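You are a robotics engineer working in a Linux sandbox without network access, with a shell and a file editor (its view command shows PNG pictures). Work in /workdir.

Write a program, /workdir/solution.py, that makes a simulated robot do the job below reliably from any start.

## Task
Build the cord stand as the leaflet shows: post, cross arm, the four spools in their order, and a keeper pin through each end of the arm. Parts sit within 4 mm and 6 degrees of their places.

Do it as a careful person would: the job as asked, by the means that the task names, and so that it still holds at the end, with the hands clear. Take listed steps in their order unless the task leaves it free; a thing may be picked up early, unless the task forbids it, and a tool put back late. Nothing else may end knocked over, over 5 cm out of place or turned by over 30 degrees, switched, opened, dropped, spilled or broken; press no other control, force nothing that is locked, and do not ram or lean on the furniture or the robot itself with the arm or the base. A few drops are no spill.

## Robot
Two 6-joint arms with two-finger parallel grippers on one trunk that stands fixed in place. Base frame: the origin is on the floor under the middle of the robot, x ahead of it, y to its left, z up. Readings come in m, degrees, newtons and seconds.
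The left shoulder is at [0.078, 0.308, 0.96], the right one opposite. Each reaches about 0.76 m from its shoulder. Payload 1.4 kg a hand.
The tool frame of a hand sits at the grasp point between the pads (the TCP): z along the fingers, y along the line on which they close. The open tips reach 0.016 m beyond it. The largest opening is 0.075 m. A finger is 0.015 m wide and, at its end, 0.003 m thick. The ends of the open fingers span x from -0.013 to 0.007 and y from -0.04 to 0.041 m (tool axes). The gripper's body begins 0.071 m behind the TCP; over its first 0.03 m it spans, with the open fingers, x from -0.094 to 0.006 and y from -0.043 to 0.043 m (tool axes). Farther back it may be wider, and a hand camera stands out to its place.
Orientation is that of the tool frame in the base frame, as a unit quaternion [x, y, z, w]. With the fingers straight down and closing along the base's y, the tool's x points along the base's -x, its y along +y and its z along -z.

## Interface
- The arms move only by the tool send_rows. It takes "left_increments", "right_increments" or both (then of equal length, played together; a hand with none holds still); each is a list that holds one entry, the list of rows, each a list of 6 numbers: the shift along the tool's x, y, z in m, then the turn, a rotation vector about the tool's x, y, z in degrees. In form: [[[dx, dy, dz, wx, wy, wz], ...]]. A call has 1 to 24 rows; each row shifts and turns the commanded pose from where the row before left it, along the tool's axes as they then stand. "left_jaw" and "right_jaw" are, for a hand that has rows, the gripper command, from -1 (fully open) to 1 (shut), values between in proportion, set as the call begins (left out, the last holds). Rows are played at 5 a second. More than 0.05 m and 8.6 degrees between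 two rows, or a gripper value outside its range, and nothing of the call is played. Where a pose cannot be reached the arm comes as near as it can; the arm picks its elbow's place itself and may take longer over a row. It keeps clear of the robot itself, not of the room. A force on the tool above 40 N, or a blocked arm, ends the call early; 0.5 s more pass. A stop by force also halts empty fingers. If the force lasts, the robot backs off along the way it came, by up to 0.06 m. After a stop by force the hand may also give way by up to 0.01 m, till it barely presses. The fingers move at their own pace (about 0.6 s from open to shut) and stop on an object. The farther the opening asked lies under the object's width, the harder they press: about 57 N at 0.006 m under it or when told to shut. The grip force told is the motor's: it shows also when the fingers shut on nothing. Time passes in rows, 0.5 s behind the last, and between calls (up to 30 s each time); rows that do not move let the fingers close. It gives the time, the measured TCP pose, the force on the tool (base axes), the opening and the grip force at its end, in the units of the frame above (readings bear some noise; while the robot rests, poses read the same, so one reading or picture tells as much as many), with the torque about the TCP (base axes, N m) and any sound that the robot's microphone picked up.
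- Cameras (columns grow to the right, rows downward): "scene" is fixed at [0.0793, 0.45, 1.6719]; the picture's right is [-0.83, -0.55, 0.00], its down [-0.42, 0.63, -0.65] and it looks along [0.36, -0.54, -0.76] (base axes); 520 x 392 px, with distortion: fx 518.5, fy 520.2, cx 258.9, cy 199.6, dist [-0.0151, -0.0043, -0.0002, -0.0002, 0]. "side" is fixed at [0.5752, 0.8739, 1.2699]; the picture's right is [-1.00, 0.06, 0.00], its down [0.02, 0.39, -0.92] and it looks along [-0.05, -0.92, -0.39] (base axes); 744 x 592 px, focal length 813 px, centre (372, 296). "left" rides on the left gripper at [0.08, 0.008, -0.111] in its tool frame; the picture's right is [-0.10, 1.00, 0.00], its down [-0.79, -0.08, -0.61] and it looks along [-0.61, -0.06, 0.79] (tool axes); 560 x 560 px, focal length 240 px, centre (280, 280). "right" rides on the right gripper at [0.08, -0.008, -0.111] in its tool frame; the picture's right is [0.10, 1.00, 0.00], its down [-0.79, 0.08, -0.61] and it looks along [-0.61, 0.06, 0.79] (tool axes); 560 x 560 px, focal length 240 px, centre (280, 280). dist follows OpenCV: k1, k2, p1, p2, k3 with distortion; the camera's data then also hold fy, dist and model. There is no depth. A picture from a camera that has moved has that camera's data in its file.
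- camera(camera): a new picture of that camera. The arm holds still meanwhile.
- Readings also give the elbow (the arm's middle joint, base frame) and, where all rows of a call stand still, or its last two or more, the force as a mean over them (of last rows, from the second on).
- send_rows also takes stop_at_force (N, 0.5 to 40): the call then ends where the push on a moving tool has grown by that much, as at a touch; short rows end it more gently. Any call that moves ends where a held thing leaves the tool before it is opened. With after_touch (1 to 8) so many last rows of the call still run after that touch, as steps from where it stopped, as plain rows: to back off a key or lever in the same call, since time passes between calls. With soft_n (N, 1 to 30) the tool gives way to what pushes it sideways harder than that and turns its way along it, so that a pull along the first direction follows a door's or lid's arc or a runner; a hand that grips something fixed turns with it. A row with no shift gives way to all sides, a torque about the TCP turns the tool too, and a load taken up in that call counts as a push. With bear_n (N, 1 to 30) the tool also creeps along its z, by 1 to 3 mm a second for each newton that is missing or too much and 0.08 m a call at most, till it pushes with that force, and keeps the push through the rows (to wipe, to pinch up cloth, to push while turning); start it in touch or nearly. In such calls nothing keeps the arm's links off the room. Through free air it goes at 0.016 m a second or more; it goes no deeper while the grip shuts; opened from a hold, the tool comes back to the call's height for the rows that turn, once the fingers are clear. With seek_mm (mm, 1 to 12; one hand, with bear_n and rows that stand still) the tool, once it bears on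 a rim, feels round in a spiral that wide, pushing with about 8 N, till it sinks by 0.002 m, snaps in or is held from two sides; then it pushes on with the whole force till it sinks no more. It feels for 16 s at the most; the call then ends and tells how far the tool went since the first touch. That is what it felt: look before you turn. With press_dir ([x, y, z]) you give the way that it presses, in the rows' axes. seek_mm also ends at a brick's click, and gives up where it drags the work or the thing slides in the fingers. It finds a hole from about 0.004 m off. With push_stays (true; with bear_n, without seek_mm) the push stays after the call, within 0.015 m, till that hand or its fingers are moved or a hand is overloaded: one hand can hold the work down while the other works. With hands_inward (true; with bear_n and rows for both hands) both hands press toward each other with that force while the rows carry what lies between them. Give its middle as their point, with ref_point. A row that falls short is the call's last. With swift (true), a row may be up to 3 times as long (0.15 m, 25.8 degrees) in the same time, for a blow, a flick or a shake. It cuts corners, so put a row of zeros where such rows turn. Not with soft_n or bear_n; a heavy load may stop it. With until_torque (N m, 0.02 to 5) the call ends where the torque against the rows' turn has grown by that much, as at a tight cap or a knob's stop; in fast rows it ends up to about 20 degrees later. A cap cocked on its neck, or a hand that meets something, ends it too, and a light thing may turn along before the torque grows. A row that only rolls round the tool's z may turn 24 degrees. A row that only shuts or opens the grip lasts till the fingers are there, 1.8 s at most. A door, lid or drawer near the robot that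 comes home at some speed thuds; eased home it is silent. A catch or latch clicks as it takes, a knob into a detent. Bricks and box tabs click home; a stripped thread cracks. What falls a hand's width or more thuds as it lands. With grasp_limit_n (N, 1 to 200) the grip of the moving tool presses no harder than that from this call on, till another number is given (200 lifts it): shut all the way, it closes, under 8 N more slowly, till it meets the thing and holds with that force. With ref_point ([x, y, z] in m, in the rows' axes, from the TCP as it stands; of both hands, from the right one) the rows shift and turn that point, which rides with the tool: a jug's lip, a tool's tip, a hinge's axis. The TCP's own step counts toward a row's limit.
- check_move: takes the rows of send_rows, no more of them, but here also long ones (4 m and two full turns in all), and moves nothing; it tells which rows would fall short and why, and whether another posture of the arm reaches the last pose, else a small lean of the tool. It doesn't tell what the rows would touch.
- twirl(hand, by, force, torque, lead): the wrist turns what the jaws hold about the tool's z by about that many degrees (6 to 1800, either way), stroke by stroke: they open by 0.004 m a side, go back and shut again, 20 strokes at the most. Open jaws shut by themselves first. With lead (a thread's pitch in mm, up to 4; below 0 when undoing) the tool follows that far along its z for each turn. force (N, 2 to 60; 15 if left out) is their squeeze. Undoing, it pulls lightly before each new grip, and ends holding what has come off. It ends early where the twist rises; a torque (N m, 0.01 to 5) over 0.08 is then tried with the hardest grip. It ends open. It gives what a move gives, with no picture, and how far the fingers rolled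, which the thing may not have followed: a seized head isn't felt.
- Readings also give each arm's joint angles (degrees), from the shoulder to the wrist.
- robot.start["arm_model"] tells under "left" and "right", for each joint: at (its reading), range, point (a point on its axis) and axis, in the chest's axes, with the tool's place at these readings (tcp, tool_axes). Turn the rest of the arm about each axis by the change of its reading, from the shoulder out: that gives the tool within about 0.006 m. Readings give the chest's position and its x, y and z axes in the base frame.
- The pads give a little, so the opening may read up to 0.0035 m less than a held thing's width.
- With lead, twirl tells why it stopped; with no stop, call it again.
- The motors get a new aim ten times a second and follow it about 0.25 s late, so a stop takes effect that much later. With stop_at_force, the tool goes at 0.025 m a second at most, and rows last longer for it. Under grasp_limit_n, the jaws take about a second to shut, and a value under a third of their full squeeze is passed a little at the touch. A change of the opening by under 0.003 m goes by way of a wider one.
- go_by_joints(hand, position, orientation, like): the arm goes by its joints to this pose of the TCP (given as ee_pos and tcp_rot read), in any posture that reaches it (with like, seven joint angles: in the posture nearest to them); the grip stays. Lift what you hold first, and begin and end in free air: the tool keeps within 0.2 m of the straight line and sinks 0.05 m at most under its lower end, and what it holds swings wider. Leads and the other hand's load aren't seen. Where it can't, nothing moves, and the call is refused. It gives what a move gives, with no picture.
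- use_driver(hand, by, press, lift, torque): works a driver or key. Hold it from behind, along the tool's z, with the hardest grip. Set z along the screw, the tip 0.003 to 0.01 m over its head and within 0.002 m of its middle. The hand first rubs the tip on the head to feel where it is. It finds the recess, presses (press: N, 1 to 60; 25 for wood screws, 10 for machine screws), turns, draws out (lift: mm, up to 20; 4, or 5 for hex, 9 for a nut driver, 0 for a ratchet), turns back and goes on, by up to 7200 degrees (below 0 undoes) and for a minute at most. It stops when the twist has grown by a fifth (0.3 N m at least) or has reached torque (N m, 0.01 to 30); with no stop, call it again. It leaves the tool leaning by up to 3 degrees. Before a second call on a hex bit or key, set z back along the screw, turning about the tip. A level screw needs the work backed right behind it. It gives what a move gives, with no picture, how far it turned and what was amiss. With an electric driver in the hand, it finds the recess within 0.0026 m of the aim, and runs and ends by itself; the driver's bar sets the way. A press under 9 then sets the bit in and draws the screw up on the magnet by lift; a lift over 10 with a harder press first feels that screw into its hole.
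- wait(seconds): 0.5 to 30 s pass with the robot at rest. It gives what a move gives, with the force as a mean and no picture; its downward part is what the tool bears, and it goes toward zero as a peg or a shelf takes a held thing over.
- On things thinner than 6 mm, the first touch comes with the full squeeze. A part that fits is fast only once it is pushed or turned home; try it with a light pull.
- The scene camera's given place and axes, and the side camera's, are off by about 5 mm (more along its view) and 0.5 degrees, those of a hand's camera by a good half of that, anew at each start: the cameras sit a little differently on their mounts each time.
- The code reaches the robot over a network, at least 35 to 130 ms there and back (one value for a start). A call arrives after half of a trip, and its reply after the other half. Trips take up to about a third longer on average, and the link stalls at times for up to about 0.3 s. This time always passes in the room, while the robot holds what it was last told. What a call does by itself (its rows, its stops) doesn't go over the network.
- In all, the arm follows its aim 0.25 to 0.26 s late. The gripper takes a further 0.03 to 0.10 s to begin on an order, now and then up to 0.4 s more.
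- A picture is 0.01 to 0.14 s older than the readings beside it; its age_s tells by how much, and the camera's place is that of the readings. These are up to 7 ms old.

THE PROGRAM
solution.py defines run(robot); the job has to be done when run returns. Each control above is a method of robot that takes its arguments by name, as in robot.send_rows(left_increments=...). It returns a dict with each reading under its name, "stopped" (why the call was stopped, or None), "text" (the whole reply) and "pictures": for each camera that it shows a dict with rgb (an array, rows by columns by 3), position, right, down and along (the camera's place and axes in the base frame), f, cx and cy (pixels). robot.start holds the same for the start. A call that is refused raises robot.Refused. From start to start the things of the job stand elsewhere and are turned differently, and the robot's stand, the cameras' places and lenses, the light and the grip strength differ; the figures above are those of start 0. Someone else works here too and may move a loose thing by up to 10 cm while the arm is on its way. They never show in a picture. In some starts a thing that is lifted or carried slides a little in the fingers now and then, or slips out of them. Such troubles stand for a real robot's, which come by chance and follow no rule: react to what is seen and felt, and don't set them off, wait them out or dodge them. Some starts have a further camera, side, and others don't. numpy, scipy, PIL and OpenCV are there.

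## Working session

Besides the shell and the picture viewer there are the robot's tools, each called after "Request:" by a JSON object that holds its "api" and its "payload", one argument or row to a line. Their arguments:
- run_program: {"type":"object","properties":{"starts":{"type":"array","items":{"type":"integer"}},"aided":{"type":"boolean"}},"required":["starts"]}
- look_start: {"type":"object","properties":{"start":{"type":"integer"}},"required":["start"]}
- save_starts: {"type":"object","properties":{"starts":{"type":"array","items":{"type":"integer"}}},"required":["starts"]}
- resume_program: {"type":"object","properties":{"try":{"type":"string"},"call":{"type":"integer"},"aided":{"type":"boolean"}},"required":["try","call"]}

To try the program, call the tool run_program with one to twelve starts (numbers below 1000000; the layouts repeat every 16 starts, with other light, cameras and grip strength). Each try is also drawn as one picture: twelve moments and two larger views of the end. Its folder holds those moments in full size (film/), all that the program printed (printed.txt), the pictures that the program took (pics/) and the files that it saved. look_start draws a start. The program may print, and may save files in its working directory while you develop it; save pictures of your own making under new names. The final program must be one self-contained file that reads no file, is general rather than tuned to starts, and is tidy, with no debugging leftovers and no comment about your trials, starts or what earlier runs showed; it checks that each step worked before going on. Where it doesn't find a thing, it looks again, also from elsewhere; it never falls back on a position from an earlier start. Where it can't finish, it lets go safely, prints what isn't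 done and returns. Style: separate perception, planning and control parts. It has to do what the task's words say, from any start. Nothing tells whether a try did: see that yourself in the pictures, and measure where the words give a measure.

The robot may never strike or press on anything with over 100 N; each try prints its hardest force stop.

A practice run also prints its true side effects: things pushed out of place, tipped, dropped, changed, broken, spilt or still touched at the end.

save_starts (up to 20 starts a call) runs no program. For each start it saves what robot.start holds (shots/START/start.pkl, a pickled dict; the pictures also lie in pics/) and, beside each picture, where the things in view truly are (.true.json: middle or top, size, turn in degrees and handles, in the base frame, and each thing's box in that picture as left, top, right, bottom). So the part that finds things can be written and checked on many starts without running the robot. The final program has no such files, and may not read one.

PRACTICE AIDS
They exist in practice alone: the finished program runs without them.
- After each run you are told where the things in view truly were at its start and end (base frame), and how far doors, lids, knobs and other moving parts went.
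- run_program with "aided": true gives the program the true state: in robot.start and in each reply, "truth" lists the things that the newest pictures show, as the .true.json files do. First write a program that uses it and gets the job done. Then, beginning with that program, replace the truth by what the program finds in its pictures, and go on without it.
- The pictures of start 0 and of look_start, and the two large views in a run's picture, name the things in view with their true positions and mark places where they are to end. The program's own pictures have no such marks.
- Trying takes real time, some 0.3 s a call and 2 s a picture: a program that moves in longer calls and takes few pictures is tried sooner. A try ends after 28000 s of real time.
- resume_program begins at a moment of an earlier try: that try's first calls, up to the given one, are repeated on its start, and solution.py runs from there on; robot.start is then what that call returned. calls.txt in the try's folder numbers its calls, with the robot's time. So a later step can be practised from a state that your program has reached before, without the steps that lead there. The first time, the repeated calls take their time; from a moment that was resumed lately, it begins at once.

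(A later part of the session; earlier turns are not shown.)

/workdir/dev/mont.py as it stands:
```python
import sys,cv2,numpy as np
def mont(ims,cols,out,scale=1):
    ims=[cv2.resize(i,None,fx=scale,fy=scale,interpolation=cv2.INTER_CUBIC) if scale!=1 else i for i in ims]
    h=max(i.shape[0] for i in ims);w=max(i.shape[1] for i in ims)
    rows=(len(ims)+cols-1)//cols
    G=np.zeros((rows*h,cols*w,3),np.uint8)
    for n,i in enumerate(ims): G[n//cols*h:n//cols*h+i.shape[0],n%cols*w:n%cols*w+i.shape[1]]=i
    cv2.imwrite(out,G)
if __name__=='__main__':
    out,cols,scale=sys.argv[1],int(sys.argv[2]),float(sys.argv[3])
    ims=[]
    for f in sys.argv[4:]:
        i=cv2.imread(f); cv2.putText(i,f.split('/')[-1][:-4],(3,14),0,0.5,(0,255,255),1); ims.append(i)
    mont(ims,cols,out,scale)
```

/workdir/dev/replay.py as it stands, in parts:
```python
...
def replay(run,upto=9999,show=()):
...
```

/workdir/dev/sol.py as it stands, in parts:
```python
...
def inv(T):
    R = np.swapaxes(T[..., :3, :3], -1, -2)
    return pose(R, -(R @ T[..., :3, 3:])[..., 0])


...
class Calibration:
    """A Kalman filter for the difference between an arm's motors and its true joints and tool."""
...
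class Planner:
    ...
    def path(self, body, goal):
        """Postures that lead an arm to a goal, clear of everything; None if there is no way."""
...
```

View /workdir/v/ov.png

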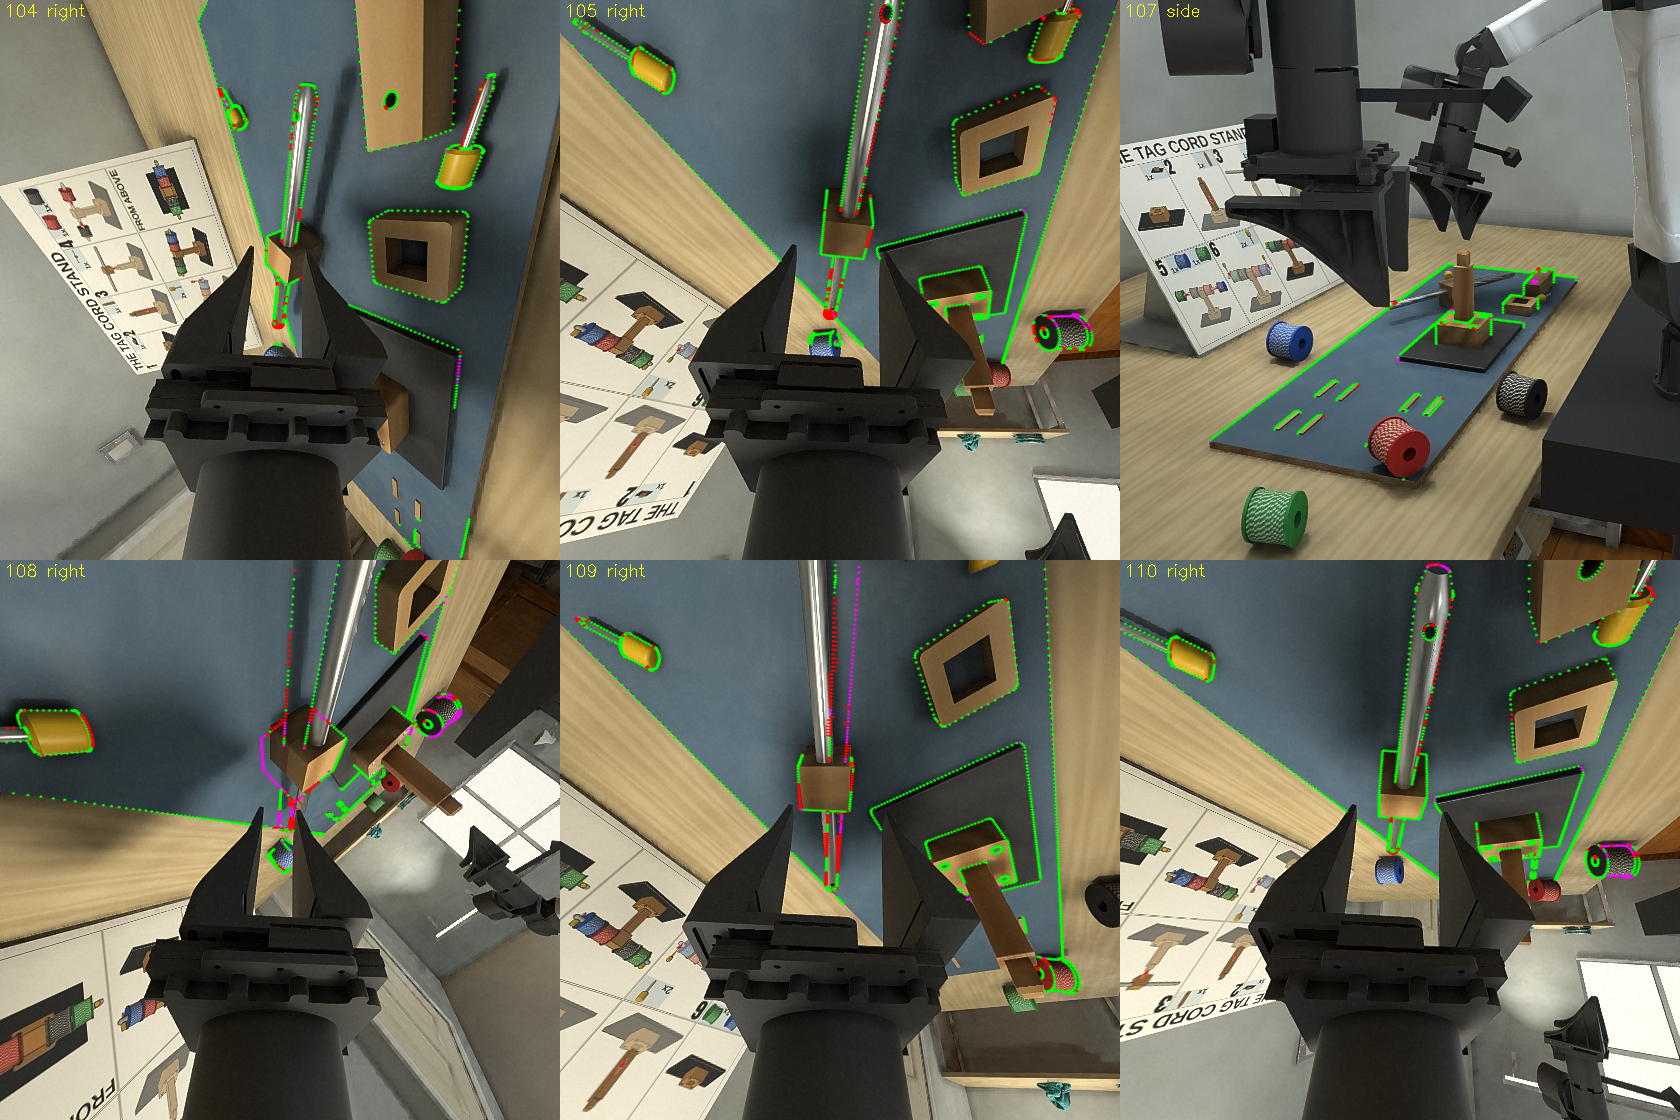

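Request:
{"api": "run_program", "payload": {
  "starts": [126,133,138,139,140,141,142,143,144,145,146,147]
}}

```text
start 126: the program ran to its end; ended at 693 s after 347 calls; force stops 0; side effects: none; picture: runs/025_start126/film.png
truly, at the start (base frame, m): stand post middle [0.35, -0.125, 0.811], turned -90.0 degrees; cross arm middle [0.571, -0.067, 0.759], turned 122.0 degrees; black cord spool middle [0.255, 0.18, 0.764], turned 165.0 degrees; red cord spool middle [0.332, 0.346, 0.773], turned 146.0 degrees; green cord spool middle [0.387, 0.479, 0.765], turned 9.0 degrees; blue cord spool middle [0.593, 0.129, 0.764], turned 174.0 degrees; keeper pin middle [0.342, -0.088, 0.756], turned -92.0 degrees; keeper pin middle [0.329, -0.18, 0.756], turned 165.0 degrees; stand foot middle [0.385, 0.025, 0.767], turned -90.0 degrees; blue work board middle [0.425, 0.025, 0.756], turned -90.0 degrees
truly, at the end (base frame, m): stand post middle [0.385, 0.025, 0.819], turned -90.0 degrees; cross arm middle [0.385, 0.025, 0.881], turned -89.0 degrees; black cord spool middle [0.385, 0.062, 0.887], turned 91.0 degrees; red cord spool middle [0.386, -0.012, 0.887], turned 90.0 degrees; green cord spool middle [0.385, 0.103, 0.887], turned -89.0 degrees; blue cord spool middle [0.386, -0.052, 0.887], turned 90.0 degrees; keeper pin middle [0.387, -0.085, 0.891], turned 168.0 degrees; keeper pin middle [0.385, 0.136, 0.891], turned 11.0 degrees
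The cord stand is built.

start 133: the program ran to its end; ended at 270 s after 149 calls; force stops 0; side effects: twine red is still touched; picture: runs/025_start133/film.png
truly, at the start (base frame, m): stand post middle [0.4, -0.275, 0.811], turned -90.0 degrees; cross arm middle [0.615, -0.153, 0.764], turned -49.0 degrees; black cord spool middle [0.607, 0.156, 0.768], turned -142.0 degrees; red cord spool middle [0.371, 0.019, 0.773], turned -158.0 degrees; green cord spool middle [0.319, -0.053, 0.764], turned -1.0 degrees; blue cord spool middle [0.365, 0.229, 0.768], turned 119.0 degrees; keeper pin middle [0.415, -0.239, 0.756], turned 112.0 degrees; keeper pin middle [0.341, -0.381, 0.759], turned -29.0 degrees; stand foot middle [0.435, -0.125, 0.767], turned -90.0 degrees; blue work board middle [0.475, -0.125, 0.756], turned -90.0 degrees
truly, at the end (base frame, m): stand post middle [0.435, -0.125, 0.819], turned -90.0 degrees; cross arm middle [0.435, -0.125, 0.881], turned -90.0 degrees; black cord spool middle [0.607, 0.156, 0.768], turned -142.0 degrees; red cord spool middle [0.435, -0.273, 0.874], turned -91.0 degrees; green cord spool middle [0.319, -0.053, 0.764], turned -1.0 degrees; blue cord spool middle [0.365, 0.229, 0.768], turned 119.0 degrees; keeper pin middle [0.56, -0.215, 0.756], turned 0.0 degrees; keeper pin middle [0.341, -0.381, 0.759], turned -29.0 degrees; stand foot middle [0.435, -0.125, 0.767], turned -90.0 degrees; blue work board middle [0.475, -0.125, 0.756], turned -90.0 degrees
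solution.py:789: RuntimeWarning: invalid value encountered in sqrt
  sigmas = np.sqrt(((J @ doubt) * J).sum(1))
Traceback (most recent call last):
  File "solution.py", line 2912, in run
    try: _run(_Rec(robot))
         ~~~~^^^^^^^^^^^^^
  File "solution.py", line 2825, in run
    job.run()
    ~~~~~~~^^
  File "solution.py", line 2795, in run
    self.fill(seat)
    ~~~~~~~~~^^^^^^
  File "solution.py", line 2754, in fill
    self.deliver(part, seat, regrip=with_this_grip >= 2)
    ~~~~~~~~~~~~^^^^^^^^^^^^^^^^^^^^^^^^^^^^^^^^^^^^^^^^
  File "solution.py", line 2729, in deliver
    Fitting(self.crew, part, leg, seat).run()
    ~~~~~~~~~~~~~~~~~~~~~~~~~~~~~~~~~~~~~~~^^
  File "solution.py", line 2634, in run
    self.align()
    ~~~~~~~~~~^^
  File "solution.py", line 2571, in align
    if self.inspect() and self.miss()[0] < 1.3 * seat.slack + 0.3 * MM:
       ~~~~~~~~~~~~^^
  File "solution.py", line 2541, in inspect
    views, seen = self.views()
                  ~~~~~~~~~~^^
  File "solution.py", line 2533, in views
    views.append(self.crew.look(body))
                 ~~~~~~~~~~~~~~^^^^^^
  File "solution.py", line 2332, in look
    view = self.eyes.look(body.side) or self.eyes.look(body.side)
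           ~~~~~~~~~~~~~~^^^^^^^^^^^
  File "solution.py", line 2872, in _look2
    b = s.bodies.get(name); T = b and b.tool.T; v = _look(s, name)
                                                    ~~~~~^^^^^^^^^
  File "solution.py", line 1427, in look
    after = self._register(view, tool, np.trace(before[3:, 3:]) > (1.2 * DEG) ** 2)
  File "solution.py", line 1379, in _register
    sets, (after, foot_after) = fit([view], landmarks, world.things(), [node, world.foot], 5,
                                ~~~^^^^^^^^^^^^^^^^^^^^^^^^^^^^^^^^^^^^^^^^^^^^^^^^^^^^^^^^^^
  File "solution.py", line 2862, in fit
    sets, covs = _fit(views, things, scene, free, *a, **k)
                 ~~~~^^^^^^^^^^^^^^^^^^^^^^^^^^^^^^^^^^^^^
  File "solution.py", line 791, in fit
    edges.search(part)
    ~~~~~~~~~~~~^^^^^^
  File "solution.py", line 723, in search
    reach = int(np.clip(2.5 * np.percentile(sigmas, 90), 3, 24)) + 3
            ~~~^^^^^^^^^^^^^^^^^^^^^^^^^^^^^^^^^^^^^^^^^^^^^^^^^
ValueError: cannot convert float NaN to integer

start 138: the program ran to its end; ended at 1030 s after 468 calls; force stops 0; side effects: none; picture: runs/025_start138/film.png
truly, at the start (base frame, m): stand post middle [0.45, -0.075, 0.811], turned -90.0 degrees; cross arm middle [0.621, -0.049, 0.768], turned 111.0 degrees; black cord spool middle [0.367, 0.053, 0.764], turned 113.0 degrees; red cord spool middle [0.612, 0.297, 0.773], turned 110.0 degrees; green cord spool middle [0.544, 0.406, 0.771], turned -80.0 degrees; blue cord spool middle [0.687, 0.197, 0.76], turned -109.0 degrees; keeper pin middle [0.468, -0.109, 0.755], turned 107.0 degrees; keeper pin middle [0.577, -0.233, 0.755], turned 125.0 degrees; stand foot middle [0.485, 0.075, 0.767], turned -90.0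 degrees; blue work board middle [0.525, 0.075, 0.756], turned -90.0 degrees
truly, at the end (base frame, m): stand post middle [0.485, 0.075, 0.819], turned -90.0 degrees; cross arm middle [0.485, 0.075, 0.881], turned 90.0 degrees; black cord spool middle [0.486, 0.112, 0.887], turned 90.0 degrees; red cord spool middle [0.485, 0.038, 0.887], turned 90.0 degrees; green cord spool middle [0.486, 0.152, 0.887], turned -90.0 degrees; blue cord spool middle [0.485, -0.002, 0.887], turned 90.0 degrees; keeper pin middle [0.486, 0.185, 0.891], turned 23.0 degrees; keeper pin middle [0.485, -0.037, 0.891], turned -55.0 degrees
Trying again (red spool): a part has been moved.
Trying again (blue spool): stopped in row 10 (right hand): the held thing left the tool; the commanded pose is now the measured one.
Trying again (right keeper pin): a pose is out of reach.
Trying again (right keeper pin): stopped in row 1 (left hand): the held thing left the tool; the commanded pose is now the measured one.
The cord stand is built.

start 139: the program ran to its end; ended at 645 s after 324 calls; force stops 0; side effects: none; picture: runs/025_start139/film.png
truly, at the start (base frame, m): stand post middle [0.45, -0.225, 0.811], turned -90.0 degrees; cross arm middle [0.667, -0.256, 0.764], turned -47.0 degrees; black cord spool middle [0.594, 0.101, 0.773], turned -22.0 degrees; red cord spool middle [0.355, 0.042, 0.764], turned -137.0 degrees; green cord spool middle [0.36, 0.13, 0.764], turned 68.0 degrees; blue cord spool middle [0.497, 0.239, 0.773], turned -95.0 degrees; keeper pin middle [0.38, -0.212, 0.759], turned -161.0 degrees; keeper pin middle [0.357, -0.374, 0.759], turned 125.0 degrees; stand foot middle [0.485, -0.075, 0.767], turned -90.0 degrees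; blue work board middle [0.525, -0.075, 0.756], turned -90.0 degrees
truly, at the end (base frame, m): stand post middle [0.485, -0.075, 0.819], turned -90.0 degrees; cross arm middle [0.486, -0.075, 0.881], turned -89.0 degrees; black cord spool middle [0.485, -0.038, 0.887], turned -89.0 degrees; red cord spool middle [0.486, -0.112, 0.887], turned -89.0 degrees; green cord spool middle [0.485, 0.003, 0.887], turned 91.0 degrees; blue cord spool middle [0.487, -0.152, 0.887], turned -89.0 degrees; keeper pin middle [0.484, 0.036, 0.891], turned -153.0 degrees; keeper pin middle [0.487, -0.186, 0.891], turned 155.0 degrees
The cord stand is built.

start 140: the program ran to its end; ended at 702 s after 350 calls; force stops 0; side effects: none; picture: runs/025_start140/film.png
truly, at the start (base frame, m): stand post middle [0.35, -0.075, 0.811], turned -90.0 degrees; cross arm middle [0.56, -0.007, 0.764], turned -102.0 degrees; black cord spool middle [0.265, 0.228, 0.764], turned -162.0 degrees; red cord spool middle [0.347, 0.27, 0.773], turned -29.0 degrees; green cord spool middle [0.455, 0.411, 0.773], turned 176.0 degrees; blue cord spool middle [0.425, 0.257, 0.773], turned 36.0 degrees; keeper pin middle [0.364, -0.123, 0.755], turned -151.0 degrees; keeper pin middle [0.3, -0.214, 0.759], turned -175.0 degrees; stand foot middle [0.385, 0.075, 0.767], turned -90.0 degrees; blue work board middle [0.425, 0.075, 0.756], turned -90.0 degrees
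truly, at the end (base frame, m): stand post middle [0.385, 0.075, 0.819], turned -90.0 degrees; cross arm middle [0.385, 0.075, 0.881], turned -90.0 degrees; black cord spool middle [0.385, 0.112, 0.887], turned 90.0 degrees; red cord spool middle [0.385, 0.038, 0.887], turned -90.0 degrees; green cord spool middle [0.385, 0.152, 0.887], turned 90.0 degrees; blue cord spool middle [0.385, -0.002, 0.887], turned -90.0 degrees; keeper pin middle [0.385, 0.186, 0.891], turned 9.0 degrees; keeper pin middle [0.385, -0.036, 0.891], turned -164.0 degrees
Trying again (green spool): stopped in row 19 (left hand): the held thing left the tool; the commanded pose is now the measured one.
The cord stand is built.

start 141: the program ran to its end; ended at 767 s after 390 calls; force stops 0; side effects: none; picture: runs/025_start141/film.png
truly, at the start (base frame, m): stand post middle [0.4, -0.175, 0.811], turned -90.0 degrees; cross arm middle [0.633, -0.14, 0.759], turned -132.0 degrees; black cord spool middle [0.486, 0.341, 0.765], turned -29.0 degrees; red cord spool middle [0.26, 0.306, 0.765], turned -84.0 degrees; green cord spool middle [0.532, 0.37, 0.764], turned 20.0 degrees; blue cord spool middle [0.438, 0.156, 0.773], turned -157.0 degrees; keeper pin middle [0.469, -0.179, 0.755], turned -44.0 degrees; keeper pin middle [0.371, -0.268, 0.755], turned 0.0 degrees; stand foot middle [0.435, -0.025, 0.767], turned -90.0 degrees; blue work board middle [0.475, -0.025, 0.756], turned -90.0 degrees
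truly, at the end (base frame, m): stand post middle [0.435, -0.025, 0.819], turned -90.0 degrees; cross arm middle [0.436, -0.025, 0.881], turned -90.0 degrees; black cord spool middle [0.436, 0.012, 0.887], turned -90.0 degrees; red cord spool middle [0.436, -0.062, 0.887], turned 90.0 degrees; green cord spool middle [0.436, 0.053, 0.887], turned -90.0 degrees; blue cord spool middle [0.436, -0.102, 0.887], turned 90.0 degrees; keeper pin middle [0.436, -0.135, 0.891], turned -176.0 degrees; keeper pin middle [0.436, 0.086, 0.891], turned -25.0 degrees
truly, parts that move: brown mailer right front ear turns from 90 (shut) to 0 (open) degrees: -0 at the start, -0 to -0 on the way, -0 at the end; brown mailer front wall turns from 90 (shut) to 0 (open) degrees: 0 at the start, 0 to 0 on the way, 0 at the end
Trying again (red spool): stopped in row 21 (left hand): the held thing left the tool; the commanded pose is now the measured one.
The cord stand is built.

start 142: the program ran to its end; ended at 791 s after 388 calls; force stops 0; side effects: none; picture: runs/025_start142/film.png
truly, at the start (base frame, m): stand post middle [0.35, -0.125, 0.811], turned -90.0 degrees; cross arm middle [0.571, -0.067, 0.759], turned 122.0 degrees; black cord spool middle [0.255, 0.18, 0.764], turned 165.0 degrees; red cord spool middle [0.332, 0.346, 0.773], turned 146.0 degrees; green cord spool middle [0.387, 0.48, 0.765], turned 9.0 degrees; blue cord spool middle [0.593, 0.129, 0.764], turned 174.0 degrees; keeper pin middle [0.342, -0.088, 0.756], turned -92.0 degrees; keeper pin middle [0.329, -0.18, 0.756], turned 165.0 degrees; stand foot middle [0.385, 0.025, 0.767], turned -90.0 degrees; blue work board middle [0.425, 0.025, 0.756], turned -90.0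 degrees
truly, at the end (base frame, m): stand post middle [0.385, 0.025, 0.819], turned -90.0 degrees; cross arm middle [0.386, 0.025, 0.881], turned 90.0 degrees; black cord spool middle [0.386, 0.062, 0.887], turned 90.0 degrees; red cord spool middle [0.386, -0.012, 0.887], turned 90.0 degrees; green cord spool middle [0.386, 0.102, 0.887], turned -89.0 degrees; blue cord spool middle [0.386, -0.052, 0.887], turned 90.0 degrees; keeper pin middle [0.386, -0.087, 0.891], turned -119.0 degrees; keeper pin middle [0.385, 0.135, 0.891], turned 16.0 degrees
Trying again (right keeper pin): a part has been moved.
The cord stand is built.

start 143: the program ran to its end; ended at 731 s after 365 calls; force stops 0; side effects: none; picture: runs/025_start143/film.png
truly, at the start (base frame, m): stand post middle [0.35, -0.275, 0.811], turned -90.0 degrees; cross arm middle [0.568, -0.336, 0.763], turned -54.0 degrees; black cord spool middle [0.276, -0.038, 0.764], turned 107.0 degrees; red cord spool middle [0.444, 0.174, 0.773], turned 87.0 degrees; green cord spool middle [0.299, 0.255, 0.764], turned 158.0 degrees; blue cord spool middle [0.555, 0.202, 0.768], turned 172.0 degrees; keeper pin middle [0.382, -0.27, 0.756], turned 151.0 degrees; keeper pin middle [0.317, -0.456, 0.755], turned 171.0 degrees; stand foot middle [0.385, -0.125, 0.767], turned -90.0 degrees; blue work board middle [0.425, -0.125, 0.756], turned -90.0 degrees
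truly, at the end (base frame, m): stand post middle [0.385, -0.125, 0.819], turned -90.0 degrees; cross arm middle [0.385, -0.125, 0.881], turned 90.0 degrees; black cord spool middle [0.386, -0.088, 0.887], turned 90.0 degrees; red cord spool middle [0.385, -0.162, 0.887], turned 90.0 degrees; green cord spool middle [0.386, -0.048, 0.887], turned 90.0 degrees; blue cord spool middle [0.385, -0.204, 0.887], turned 90.0 degrees; keeper pin middle [0.386, -0.236, 0.891], turned 163.0 degrees; keeper pin middle [0.386, -0.015, 0.891], turned 24.0 degrees
Trying again (cross arm): the keeper pin lies otherwise than planned.
The cord stand is built.

start 144: the program ran to its end; ended at 542 s after 286 calls; force stops 0; side effects: none; picture: runs/025_start144/film.png
truly, at the start (base frame, m): stand post middle [0.45, -0.225, 0.811], turned -90.0 degrees; cross arm middle [0.635, -0.197, 0.768], turned -179.0 degrees; black cord spool middle [0.591, 0.049, 0.773], turned 60.0 degrees; red cord spool middle [0.393, 0.108, 0.768], turned 19.0 degrees; green cord spool middle [0.694, -0.068, 0.764], turned -98.0 degrees; blue cord spool middle [0.505, 0.204, 0.773], turned -49.0 degrees; keeper pin middle [0.504, -0.272, 0.756], turned 132.0 degrees; keeper pin middle [0.512, -0.405, 0.756], turned 158.0 degrees; stand foot middle [0.485, -0.075, 0.767], turned -90.0 degrees; blue work board middle [0.525, -0.075, 0.756], turned -90.0 degrees
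truly, at the end (base frame, m): stand post middle [0.485, -0.075, 0.819], turned -90.0 degrees; cross arm middle [0.485, -0.075, 0.881], turned -90.0 degrees; black cord spool middle [0.485, -0.038, 0.888], turned -90.0 degrees; red cord spool middle [0.485, -0.112, 0.887], turned 90.0 degrees; green cord spool middle [0.762, -0.041, 0.765], turned -79.0 degrees; blue cord spool middle [0.485, -0.152, 0.887], turned -90.0 degrees; keeper pin middle [0.503, -0.271, 0.756], turned 132.0 degrees; keeper pin middle [0.511, -0.404, 0.756], turned 158.0 degrees
Trying again (black spool): a part has been moved.
Trying again (green spool): stopped in row 9 (right hand): the held thing left the tool; the commanded pose is now the measured one.
Trying again (green spool): the green spool can't be reached.
Trying again (green spool): the green spool can't be reached.
Trying again (green spool): the green spool can't be reached.
Trying again (green spool): the green spool can't be reached.
Trying again (green spool): the green spool can't be reached.
Trying again (green spool): the green spool can't be reached.
Trying again (green spool): the green spool can't be reached.
Trying again (green spool): the green spool can't be reached.
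Trying again (green spool): the green spool can't be reached.
Trying again (green spool): the green spool can't be reached.
Trying again (green spool): the green spool can't be reached.
Giving up: the green spool can't be reached.
Not in place: green spool, right keeper pin, left keeper pin.

start 145: the program ran to its end; ended at 670 s after 341 calls; force stops 0; side effects: none; picture: runs/025_start145/film.png
truly, at the start (base frame, m): stand post middle [0.4, -0.175, 0.811], turned -90.0 degrees; cross arm middle [0.527, -0.272, 0.768], turned -85.0 degrees; black cord spool middle [0.328, -0.045, 0.764], turned 109.0 degrees; red cord spool middle [0.309, 0.096, 0.764], turned -125.0 degrees; green cord spool middle [0.572, 0.036, 0.773], turned -27.0 degrees; blue cord spool middle [0.345, 0.257, 0.769], turned 22.0 degrees; keeper pin middle [0.423, -0.221, 0.756], turned 45.0 degrees; keeper pin middle [0.319, -0.268, 0.759], turned 45.0 degrees; stand foot middle [0.435, -0.025, 0.767], turned -90.0 degrees; blue work board middle [0.475, -0.025, 0.756], turned -90.0 degrees
truly, at the end (base frame, m): stand post middle [0.435, -0.025, 0.819], turned -91.0 degrees; cross arm middle [0.435, -0.025, 0.881], turned 89.0 degrees; black cord spool middle [0.435, 0.012, 0.887], turned 89.0 degrees; red cord spool middle [0.435, -0.062, 0.887], turned -91.0 degrees; green cord spool middle [0.436, 0.052, 0.887], turned -91.0 degrees; blue cord spool middle [0.434, -0.103, 0.887], turned -90.0 degrees; keeper pin middle [0.436, 0.085, 0.891], turned 152.0 degrees; keeper pin middle [0.434, -0.137, 0.891], turned 68.0 degrees
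Trying again (left keeper pin): the keeper pin lies otherwise than planned.
Trying again (left keeper pin): the keeper pin lies otherwise than planned.
The cord stand is built.

start 146: the program ran to its end; ended at 604 s after 307 calls; force stops 0; side effects: none; picture: runs/025_start146/film.png
truly, at the start (base frame, m): stand post middle [0.4, -0.125, 0.811], turned -90.0 degrees; cross arm middle [0.311, -0.123, 0.759], turned 100.0 degrees; black cord spool middle [0.392, 0.332, 0.774], turned 139.0 degrees; red cord spool middle [0.311, 0.187, 0.764], turned -2.0 degrees; green cord spool middle [0.59, 0.294, 0.773], turned -86.0 degrees; blue cord spool middle [0.305, 0.109, 0.764], turned 158.0 degrees; keeper pin middle [0.329, 0.048, 0.759], turned 105.0 degrees; keeper pin middle [0.329, -0.322, 0.759], turned 54.0 degrees; stand foot middle [0.435, 0.025, 0.767], turned -90.0 degrees; blue work board middle [0.475, 0.025, 0.756], turned -90.0 degrees
truly, at the end (base frame, m): stand post middle [0.435, 0.025, 0.819], turned -90.0 degrees; cross arm middle [0.435, 0.025, 0.881], turned 90.0 degrees; black cord spool middle [0.435, 0.062, 0.887], turned 90.0 degrees; red cord spool middle [0.435, -0.012, 0.887], turned -90.0 degrees; green cord spool middle [0.435, 0.103, 0.887], turned -90.0 degrees; blue cord spool middle [0.435, -0.052, 0.887], turned 90.0 degrees; keeper pin middle [0.435, -0.085, 0.891], turned 117.0 degrees; keeper pin middle [0.435, 0.136, 0.891], turned 37.0 degrees
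The cord stand is built.

start 147: the program ran to its end; ended at 623 s after 319 calls; force stops 0; side effects: none; picture: runs/025_start147/film.png
truly, at the start (base frame, m): stand post middle [0.35, -0.125, 0.811], turned -90.0 degrees; cross arm middle [0.534, -0.097, 0.768], turned 101.0 degrees; black cord spool middle [0.559, 0.362, 0.768], turned -139.0 degrees; red cord spool middle [0.597, 0.22, 0.764], turned 25.0 degrees; green cord spool middle [0.248, -0.017, 0.764], turned -83.0 degrees; blue cord spool middle [0.576, 0.082, 0.764], turned 129.0 degrees; keeper pin middle [0.432, -0.173, 0.756], turned -12.0 degrees; keeper pin middle [0.304, -0.341, 0.759], turned -171.0 degrees; stand foot middle [0.385, 0.025, 0.767], turned -90.0 degrees; blue work board middle [0.425, 0.025, 0.756], turned -90.0 degrees
truly, at the end (base frame, m): stand post middle [0.385, 0.025, 0.819], turned -90.0 degrees; cross arm middle [0.385, 0.025, 0.881], turned 90.0 degrees; black cord spool middle [0.385, 0.062, 0.887], turned 90.0 degrees; red cord spool middle [0.385, -0.012, 0.887], turned -90.0 degrees; green cord spool middle [0.386, 0.104, 0.887], turned -91.0 degrees; blue cord spool middle [0.385, -0.052, 0.887], turned 90.0 degrees; keeper pin middle [0.386, 0.136, 0.891], turned 159.0 degrees; keeper pin middle [0.385, -0.086, 0.891], turned -135.0 degrees
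The cord stand is built.
```

```bash
cd /workdir; cat dev/replay.py; tail -8 runs/025_start133/notes.txt | cut -c1-150; for r in 025_start144 020_start80 022_start112 022_start128; do echo == $r; grep -E -A9 "fetch green" runs/$r/notes.txt | grep -E "fetch|jaws|text|reach|deliver|find green" | head -9 | cut -c1-150; done
```

```text
"""replay.py RUN : feed a logged run's readings and pictures to Eyes.look"""
import sys; sys.path.insert(0,'/workdir/dev')
import sol
from sol import *
import ov, snap
from mont import mont
np.set_printoptions(precision=1,suppress=True,linewidth=200)
class R: pass
def dec(rep): return dict(rep,pictures={k:dict(v,rgb=cv2.imdecode(v['rgb'],1)) for k,v in rep.get('pictures',{}).items()})
def replay(run,upto=9999,show=()):
    S=list(ov.stream(run)); r=R(); r.start=dec(S[0][2]); W=World(); B={s:Body(r.start,s) for s in SIDES}; E=Eyes(r,W,B); seats=leaflet_seats(W)
    snaps=[(b,c) for a,b,c in S if a=='snap']; cams=[c for a,b,c in S if a=='camera']; it=iter(cams); r.camera=lambda camera: dec(next(it))
    last={}; f0=sol.fit
    def f(*a,**k):
        out=f0(*a,**k)
        if len(a[1])==2 and a[1][0] is W.board: last['sets']=out[0]
        return out
    sol.fit=f; sol.note=lambda *w: print('   ',*w)
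    E.find_board(False); n=0; skip=len(E.fixed); rows=[]; ims=[]
    for a,b,c in S[1:]:
        if a in('snap','overlay','command'): continue
        if a!='camera':
            for body in B.values(): body.read(c)
            continue
        n+=1
        if n<=skip: continue
        if n>upto: break
        d=next((c for m,c in snaps if m>=n),None) if n>=snaps[0][0] else None
        for body in B.values(): body.held=None
        if d:
            for p,(st,Tw,T,cov) in zip(W.parts,d['parts']):
                p.state,p.parent,p.T=st,None,Tw
                if st=='held':
                    h=min(B.values(),key=lambda h:norm(h.tool.T[:3,3]-Tw[:3,3])); h.held=p; p.T,p.parent=T,h.tool
        body=B.get(b['camera']); T=body and body.tool.T; v=E.look(b['camera']); s=last['sets']
        x=gap(T,body.tool.T)/POSE_UNITS if body else np.zeros(6)
        rows.append((n,v is not None,*support(s,W.board),*support(s,W.foot),*x,*(gap(pose(p=np.array(FOOT_ON_BOARD)*MM),W.foot.T)/POSE_UNITS)[[0,1,5]]))
        if n in show:
            s[0].view.number=n; ims.append(snap.picture(s[0].view,s,apply(s[0].view.eye.world(),EZ),280))
    sol.fit=f0
    if ims: mont(ims,3,'/workdir/v/ov.png')
    return np.array(rows)
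if __name__=='__main__':
    A=replay(sys.argv[1],int(sys.argv[2]) if len(sys.argv)>2 else 9999,[int(x) for x in sys.argv[3:]])
    for r in A:
        if not r[1] or (r[2]<.7 and r[3]>100) or (r[4]<.7 and r[5]>100) or np.abs(r[-3:]).max()>1.2: print(int(r[0]),int(r[1]),'board %.2f %d foot %.2f %d'%tuple(r[2:6]),r[6:12],r[12:])
    print('board',np.percentile(A[A[:,3]>100,2],[2,10,50])*100,'foot',np.percentile(A[A[:,5]>100,4],[2,10,50])*100,'rms',np.sqrt((A[8:,6:12]**2).mean(0))*10,'foot',A[:,12:].mean(0)*10,A[:,12:].std(0)*10)
[142  264s p52] look right True 0.85 1351 [-0.2 -0.9 -0.3  0.2  0.  -0.1]
[143  264s p53]       measure red spool held 0.11 655 [0. 0. 0. 0. 0. 0.]
[143  264s p53]    miss [  0.6  -1.  110.2] [0.3 0.1 0.2] True 0.11 base [-0.2 -0.3  0.2 -0.  -0.1  0.4]
[144  264s p54] look right True 0.84 1351 [-0.  -0.1 -0.   0.   0.   0. ]
[145  264s p55]       measure red spool held 0.1 553 [0. 0. 0. 0. 0. 0.]
[145  264s p55]    miss [  0.3  -1.7 110.1] [ 0.1 -0.1 -0. ] True 0.1 base [-0.3 -0.3  0.2 -0.   0.   0.1]
[148  270s p56] look right True 0.85 1361 [ 0.5  0.5 -0.1 -0.1  0.   0.2]
[149  270s p57] END cpu 46.67
== 025_start144
[238  472s p78] fetch green spool right False 7.16 width 44.0 0.3 0.0
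[249  500s p79]       reach 5 calls, miss [0.2 0.3 0.6] [-0.1  0.1  0.1]
[255  508s p80]       reach 5 calls, miss [1.6 0.1 2. ] [-0.5  0.2  0.5]
[256  510s p80]    jaws right 45.5
[257  512s p80] deliver green spool ('right', np.False_, np.float64(3.0))
[258  517s p80] text stopped in row 9 (right hand): the held thing left the tool; the commanded pose is now the measured one 
== 020_start80
[246  480s p82] fetch green spool right True 0.0 width 44.0 0.0 0.0
[257  506s p84]    jaws right 44.9
[258  508s p84] deliver green spool ('right', True, np.float64(0.0))
== 022_start112
[215  446s p73] fetch green spool right True 8.47 width 44.0 3.77 1.2
[227  475s p75]       reach 4 calls, miss [2.8 0.1 8.4] [ 0.8 -0.2 -0.2]
[228  477s p75]    jaws right 41.2
[229  480s p75] deliver green spool ('right', True, np.float64(2.0))
== 022_start128
[237  477s p76] fetch green spool right True 0.19 width 44.0 0.13 0.0
[246  500s p78]    jaws right 44.2
[247  502s p78] deliver green spool ('right', True, np.float64(0.0))
[256  526s p79]       reach 6 calls, miss [0.  0.4 1.6] [-0.1  0.2 -0.2]
[263  536s p80]       reach 6 calls, miss [ 0.1 -0.7 -0.9] [ 0.2 -0.1  0.3]
```

```bash
cd /workdir && awk '/fetch red/{f=1} f' runs/025_start133/notes.txt | grep -v "loose\|colours" | head -24 | cut -c1-150; cd dev; cat > /tmp/r.py <<'E'
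import sys; sys.path.insert(0,'/workdir/dev')
import replay, sol, numpy as np
ab=sol.Calibration.absorb; log=[]
def absorb(s,H,before,after,change):
    S=H@s.P@H.T; ratio=np.linalg.eigvals(S@np.linalg.inv(before)).real.max()
    ab(s,H,before,after,change); d=np.sqrt(np.abs(np.diag(s.P))); log.append((ratio,np.linalg.eigvalsh(s.P/np.outer(d,d)).min()))
sol.Calibration.absorb=absorb
try: replay.replay(sys.argv[1],70)
except Exception as e: print('ERR',e)
print(' '.join('%d:%.1f/%.3f'%(i,*x) for i,x in enumerate(log) if x[0]>1.001 or x[1]<0))
E
python /tmp/r.py 025_start133
```

```text
[109  211s p37] fetch red spool right True 0.44 width 44.0 0.0 0.11
[117  226s p39] look right True 0.9 632 [-0.1  0.4  0.1 -0.1  0.   0. ]
[120  231s p39]    jaws right 43.5
[121  234s p39] deliver red spool ('right', True, np.float64(0.1))
[123  242s p39]    watch cost 2.86
[125  251s p39] watcher True True
[126  251s p40] look right True 0.88 1375 [ 0.2 -0.3  0.2 -0.1  0.2 -0. ]
[127  251s p41]       measure red spool held 0.11 683 [0. 0. 0. 0. 0. 0.]
[127  251s p41]    miss [ -0.7   1.1 128.7] [ 0.1 -0.  -0.6] True 0.11 base [-0.5 -0.3  0.3 -0.  -0.2 -0.5]
[129  254s p42] look right True 0.85 1348 [ 0.2 -0.2 -0.3  0.1  0.1  0. ]
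[130  254s p43]       measure red spool held 0.12 654 [0. 0. 0. 0. 0. 0.]
[130  254s p43]    miss [  0.4   1.  110.1] [ 0.1  0.1 -0.1] True 0.12 base [-0.4 -0.3  0.3 -0.  -0.3 -0.3]
[131  254s p44] look right True 0.85 1348 [-0.  -0.1 -0.1 -0.   0.   0. ]
[132  254s p45]       measure red spool held 0.11 656 [0. 0. 0. 0. 0. 0.]
[132  254s p45]    miss [  0.4   0.8 110.2] [ 0.1  0.1 -0.1] True 0.11 base [-0.4 -0.3  0.2 -0.  -0.3 -0.3]
[133  254s p46] look right True 0.84 1348 [-0.  -0.1 -0.1 -0.   0.   0. ]
[134  254s p47]       measure red spool held 0.11 653 [0. 0. 0. 0. 0. 0.]
[134  254s p47]    miss [  0.3   0.4 110.3] [ 0.   0.  -0.2] True 0.11 base [-0.5 -0.3  0.2 -0.  -0.2 -0.3]
[135  259s p47] entered [  1.6 101.1] [-1.1 -2.2  0.8]
[136  259s p48] look right True 0.86 1436 [ 0.3  0.1 -0.4  0.   0.1  0.1]
[137  259s p49]       measure red spool held 0.11 579 [0. 0. 0. 0. 0. 0.]
[137  259s p49]    miss [ -2.9   3.  102.6] [ 2.  -1.1  1.7] True 0.11 base [-0.4 -0.6  0.5  0.1  1.3  1.7]
[139  262s p50] look right True 0.86 1347 [-0.1  0.1 -0.1 -0.   0.   0.1]
[140  262s p51]       measure red spool held 0.1 546 [0. 0. 0. 0. 0. 0.]
ERR cannot convert float NaN to integer
39:3.1/-0.010 40:2.2/-0.001 41:0.9/-0.144 42:0.9/-0.002 44:0.9/-0.002 46:0.8/-0.004 48:0.8/-0.009 49:2.9/-0.006 50:0.8/-0.055/workdir/dev/sol.py:789: RuntimeWarning: invalid value encountered in sqrt
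  sigmas = np.sqrt(((J @ doubt) * J).sum(1))
```

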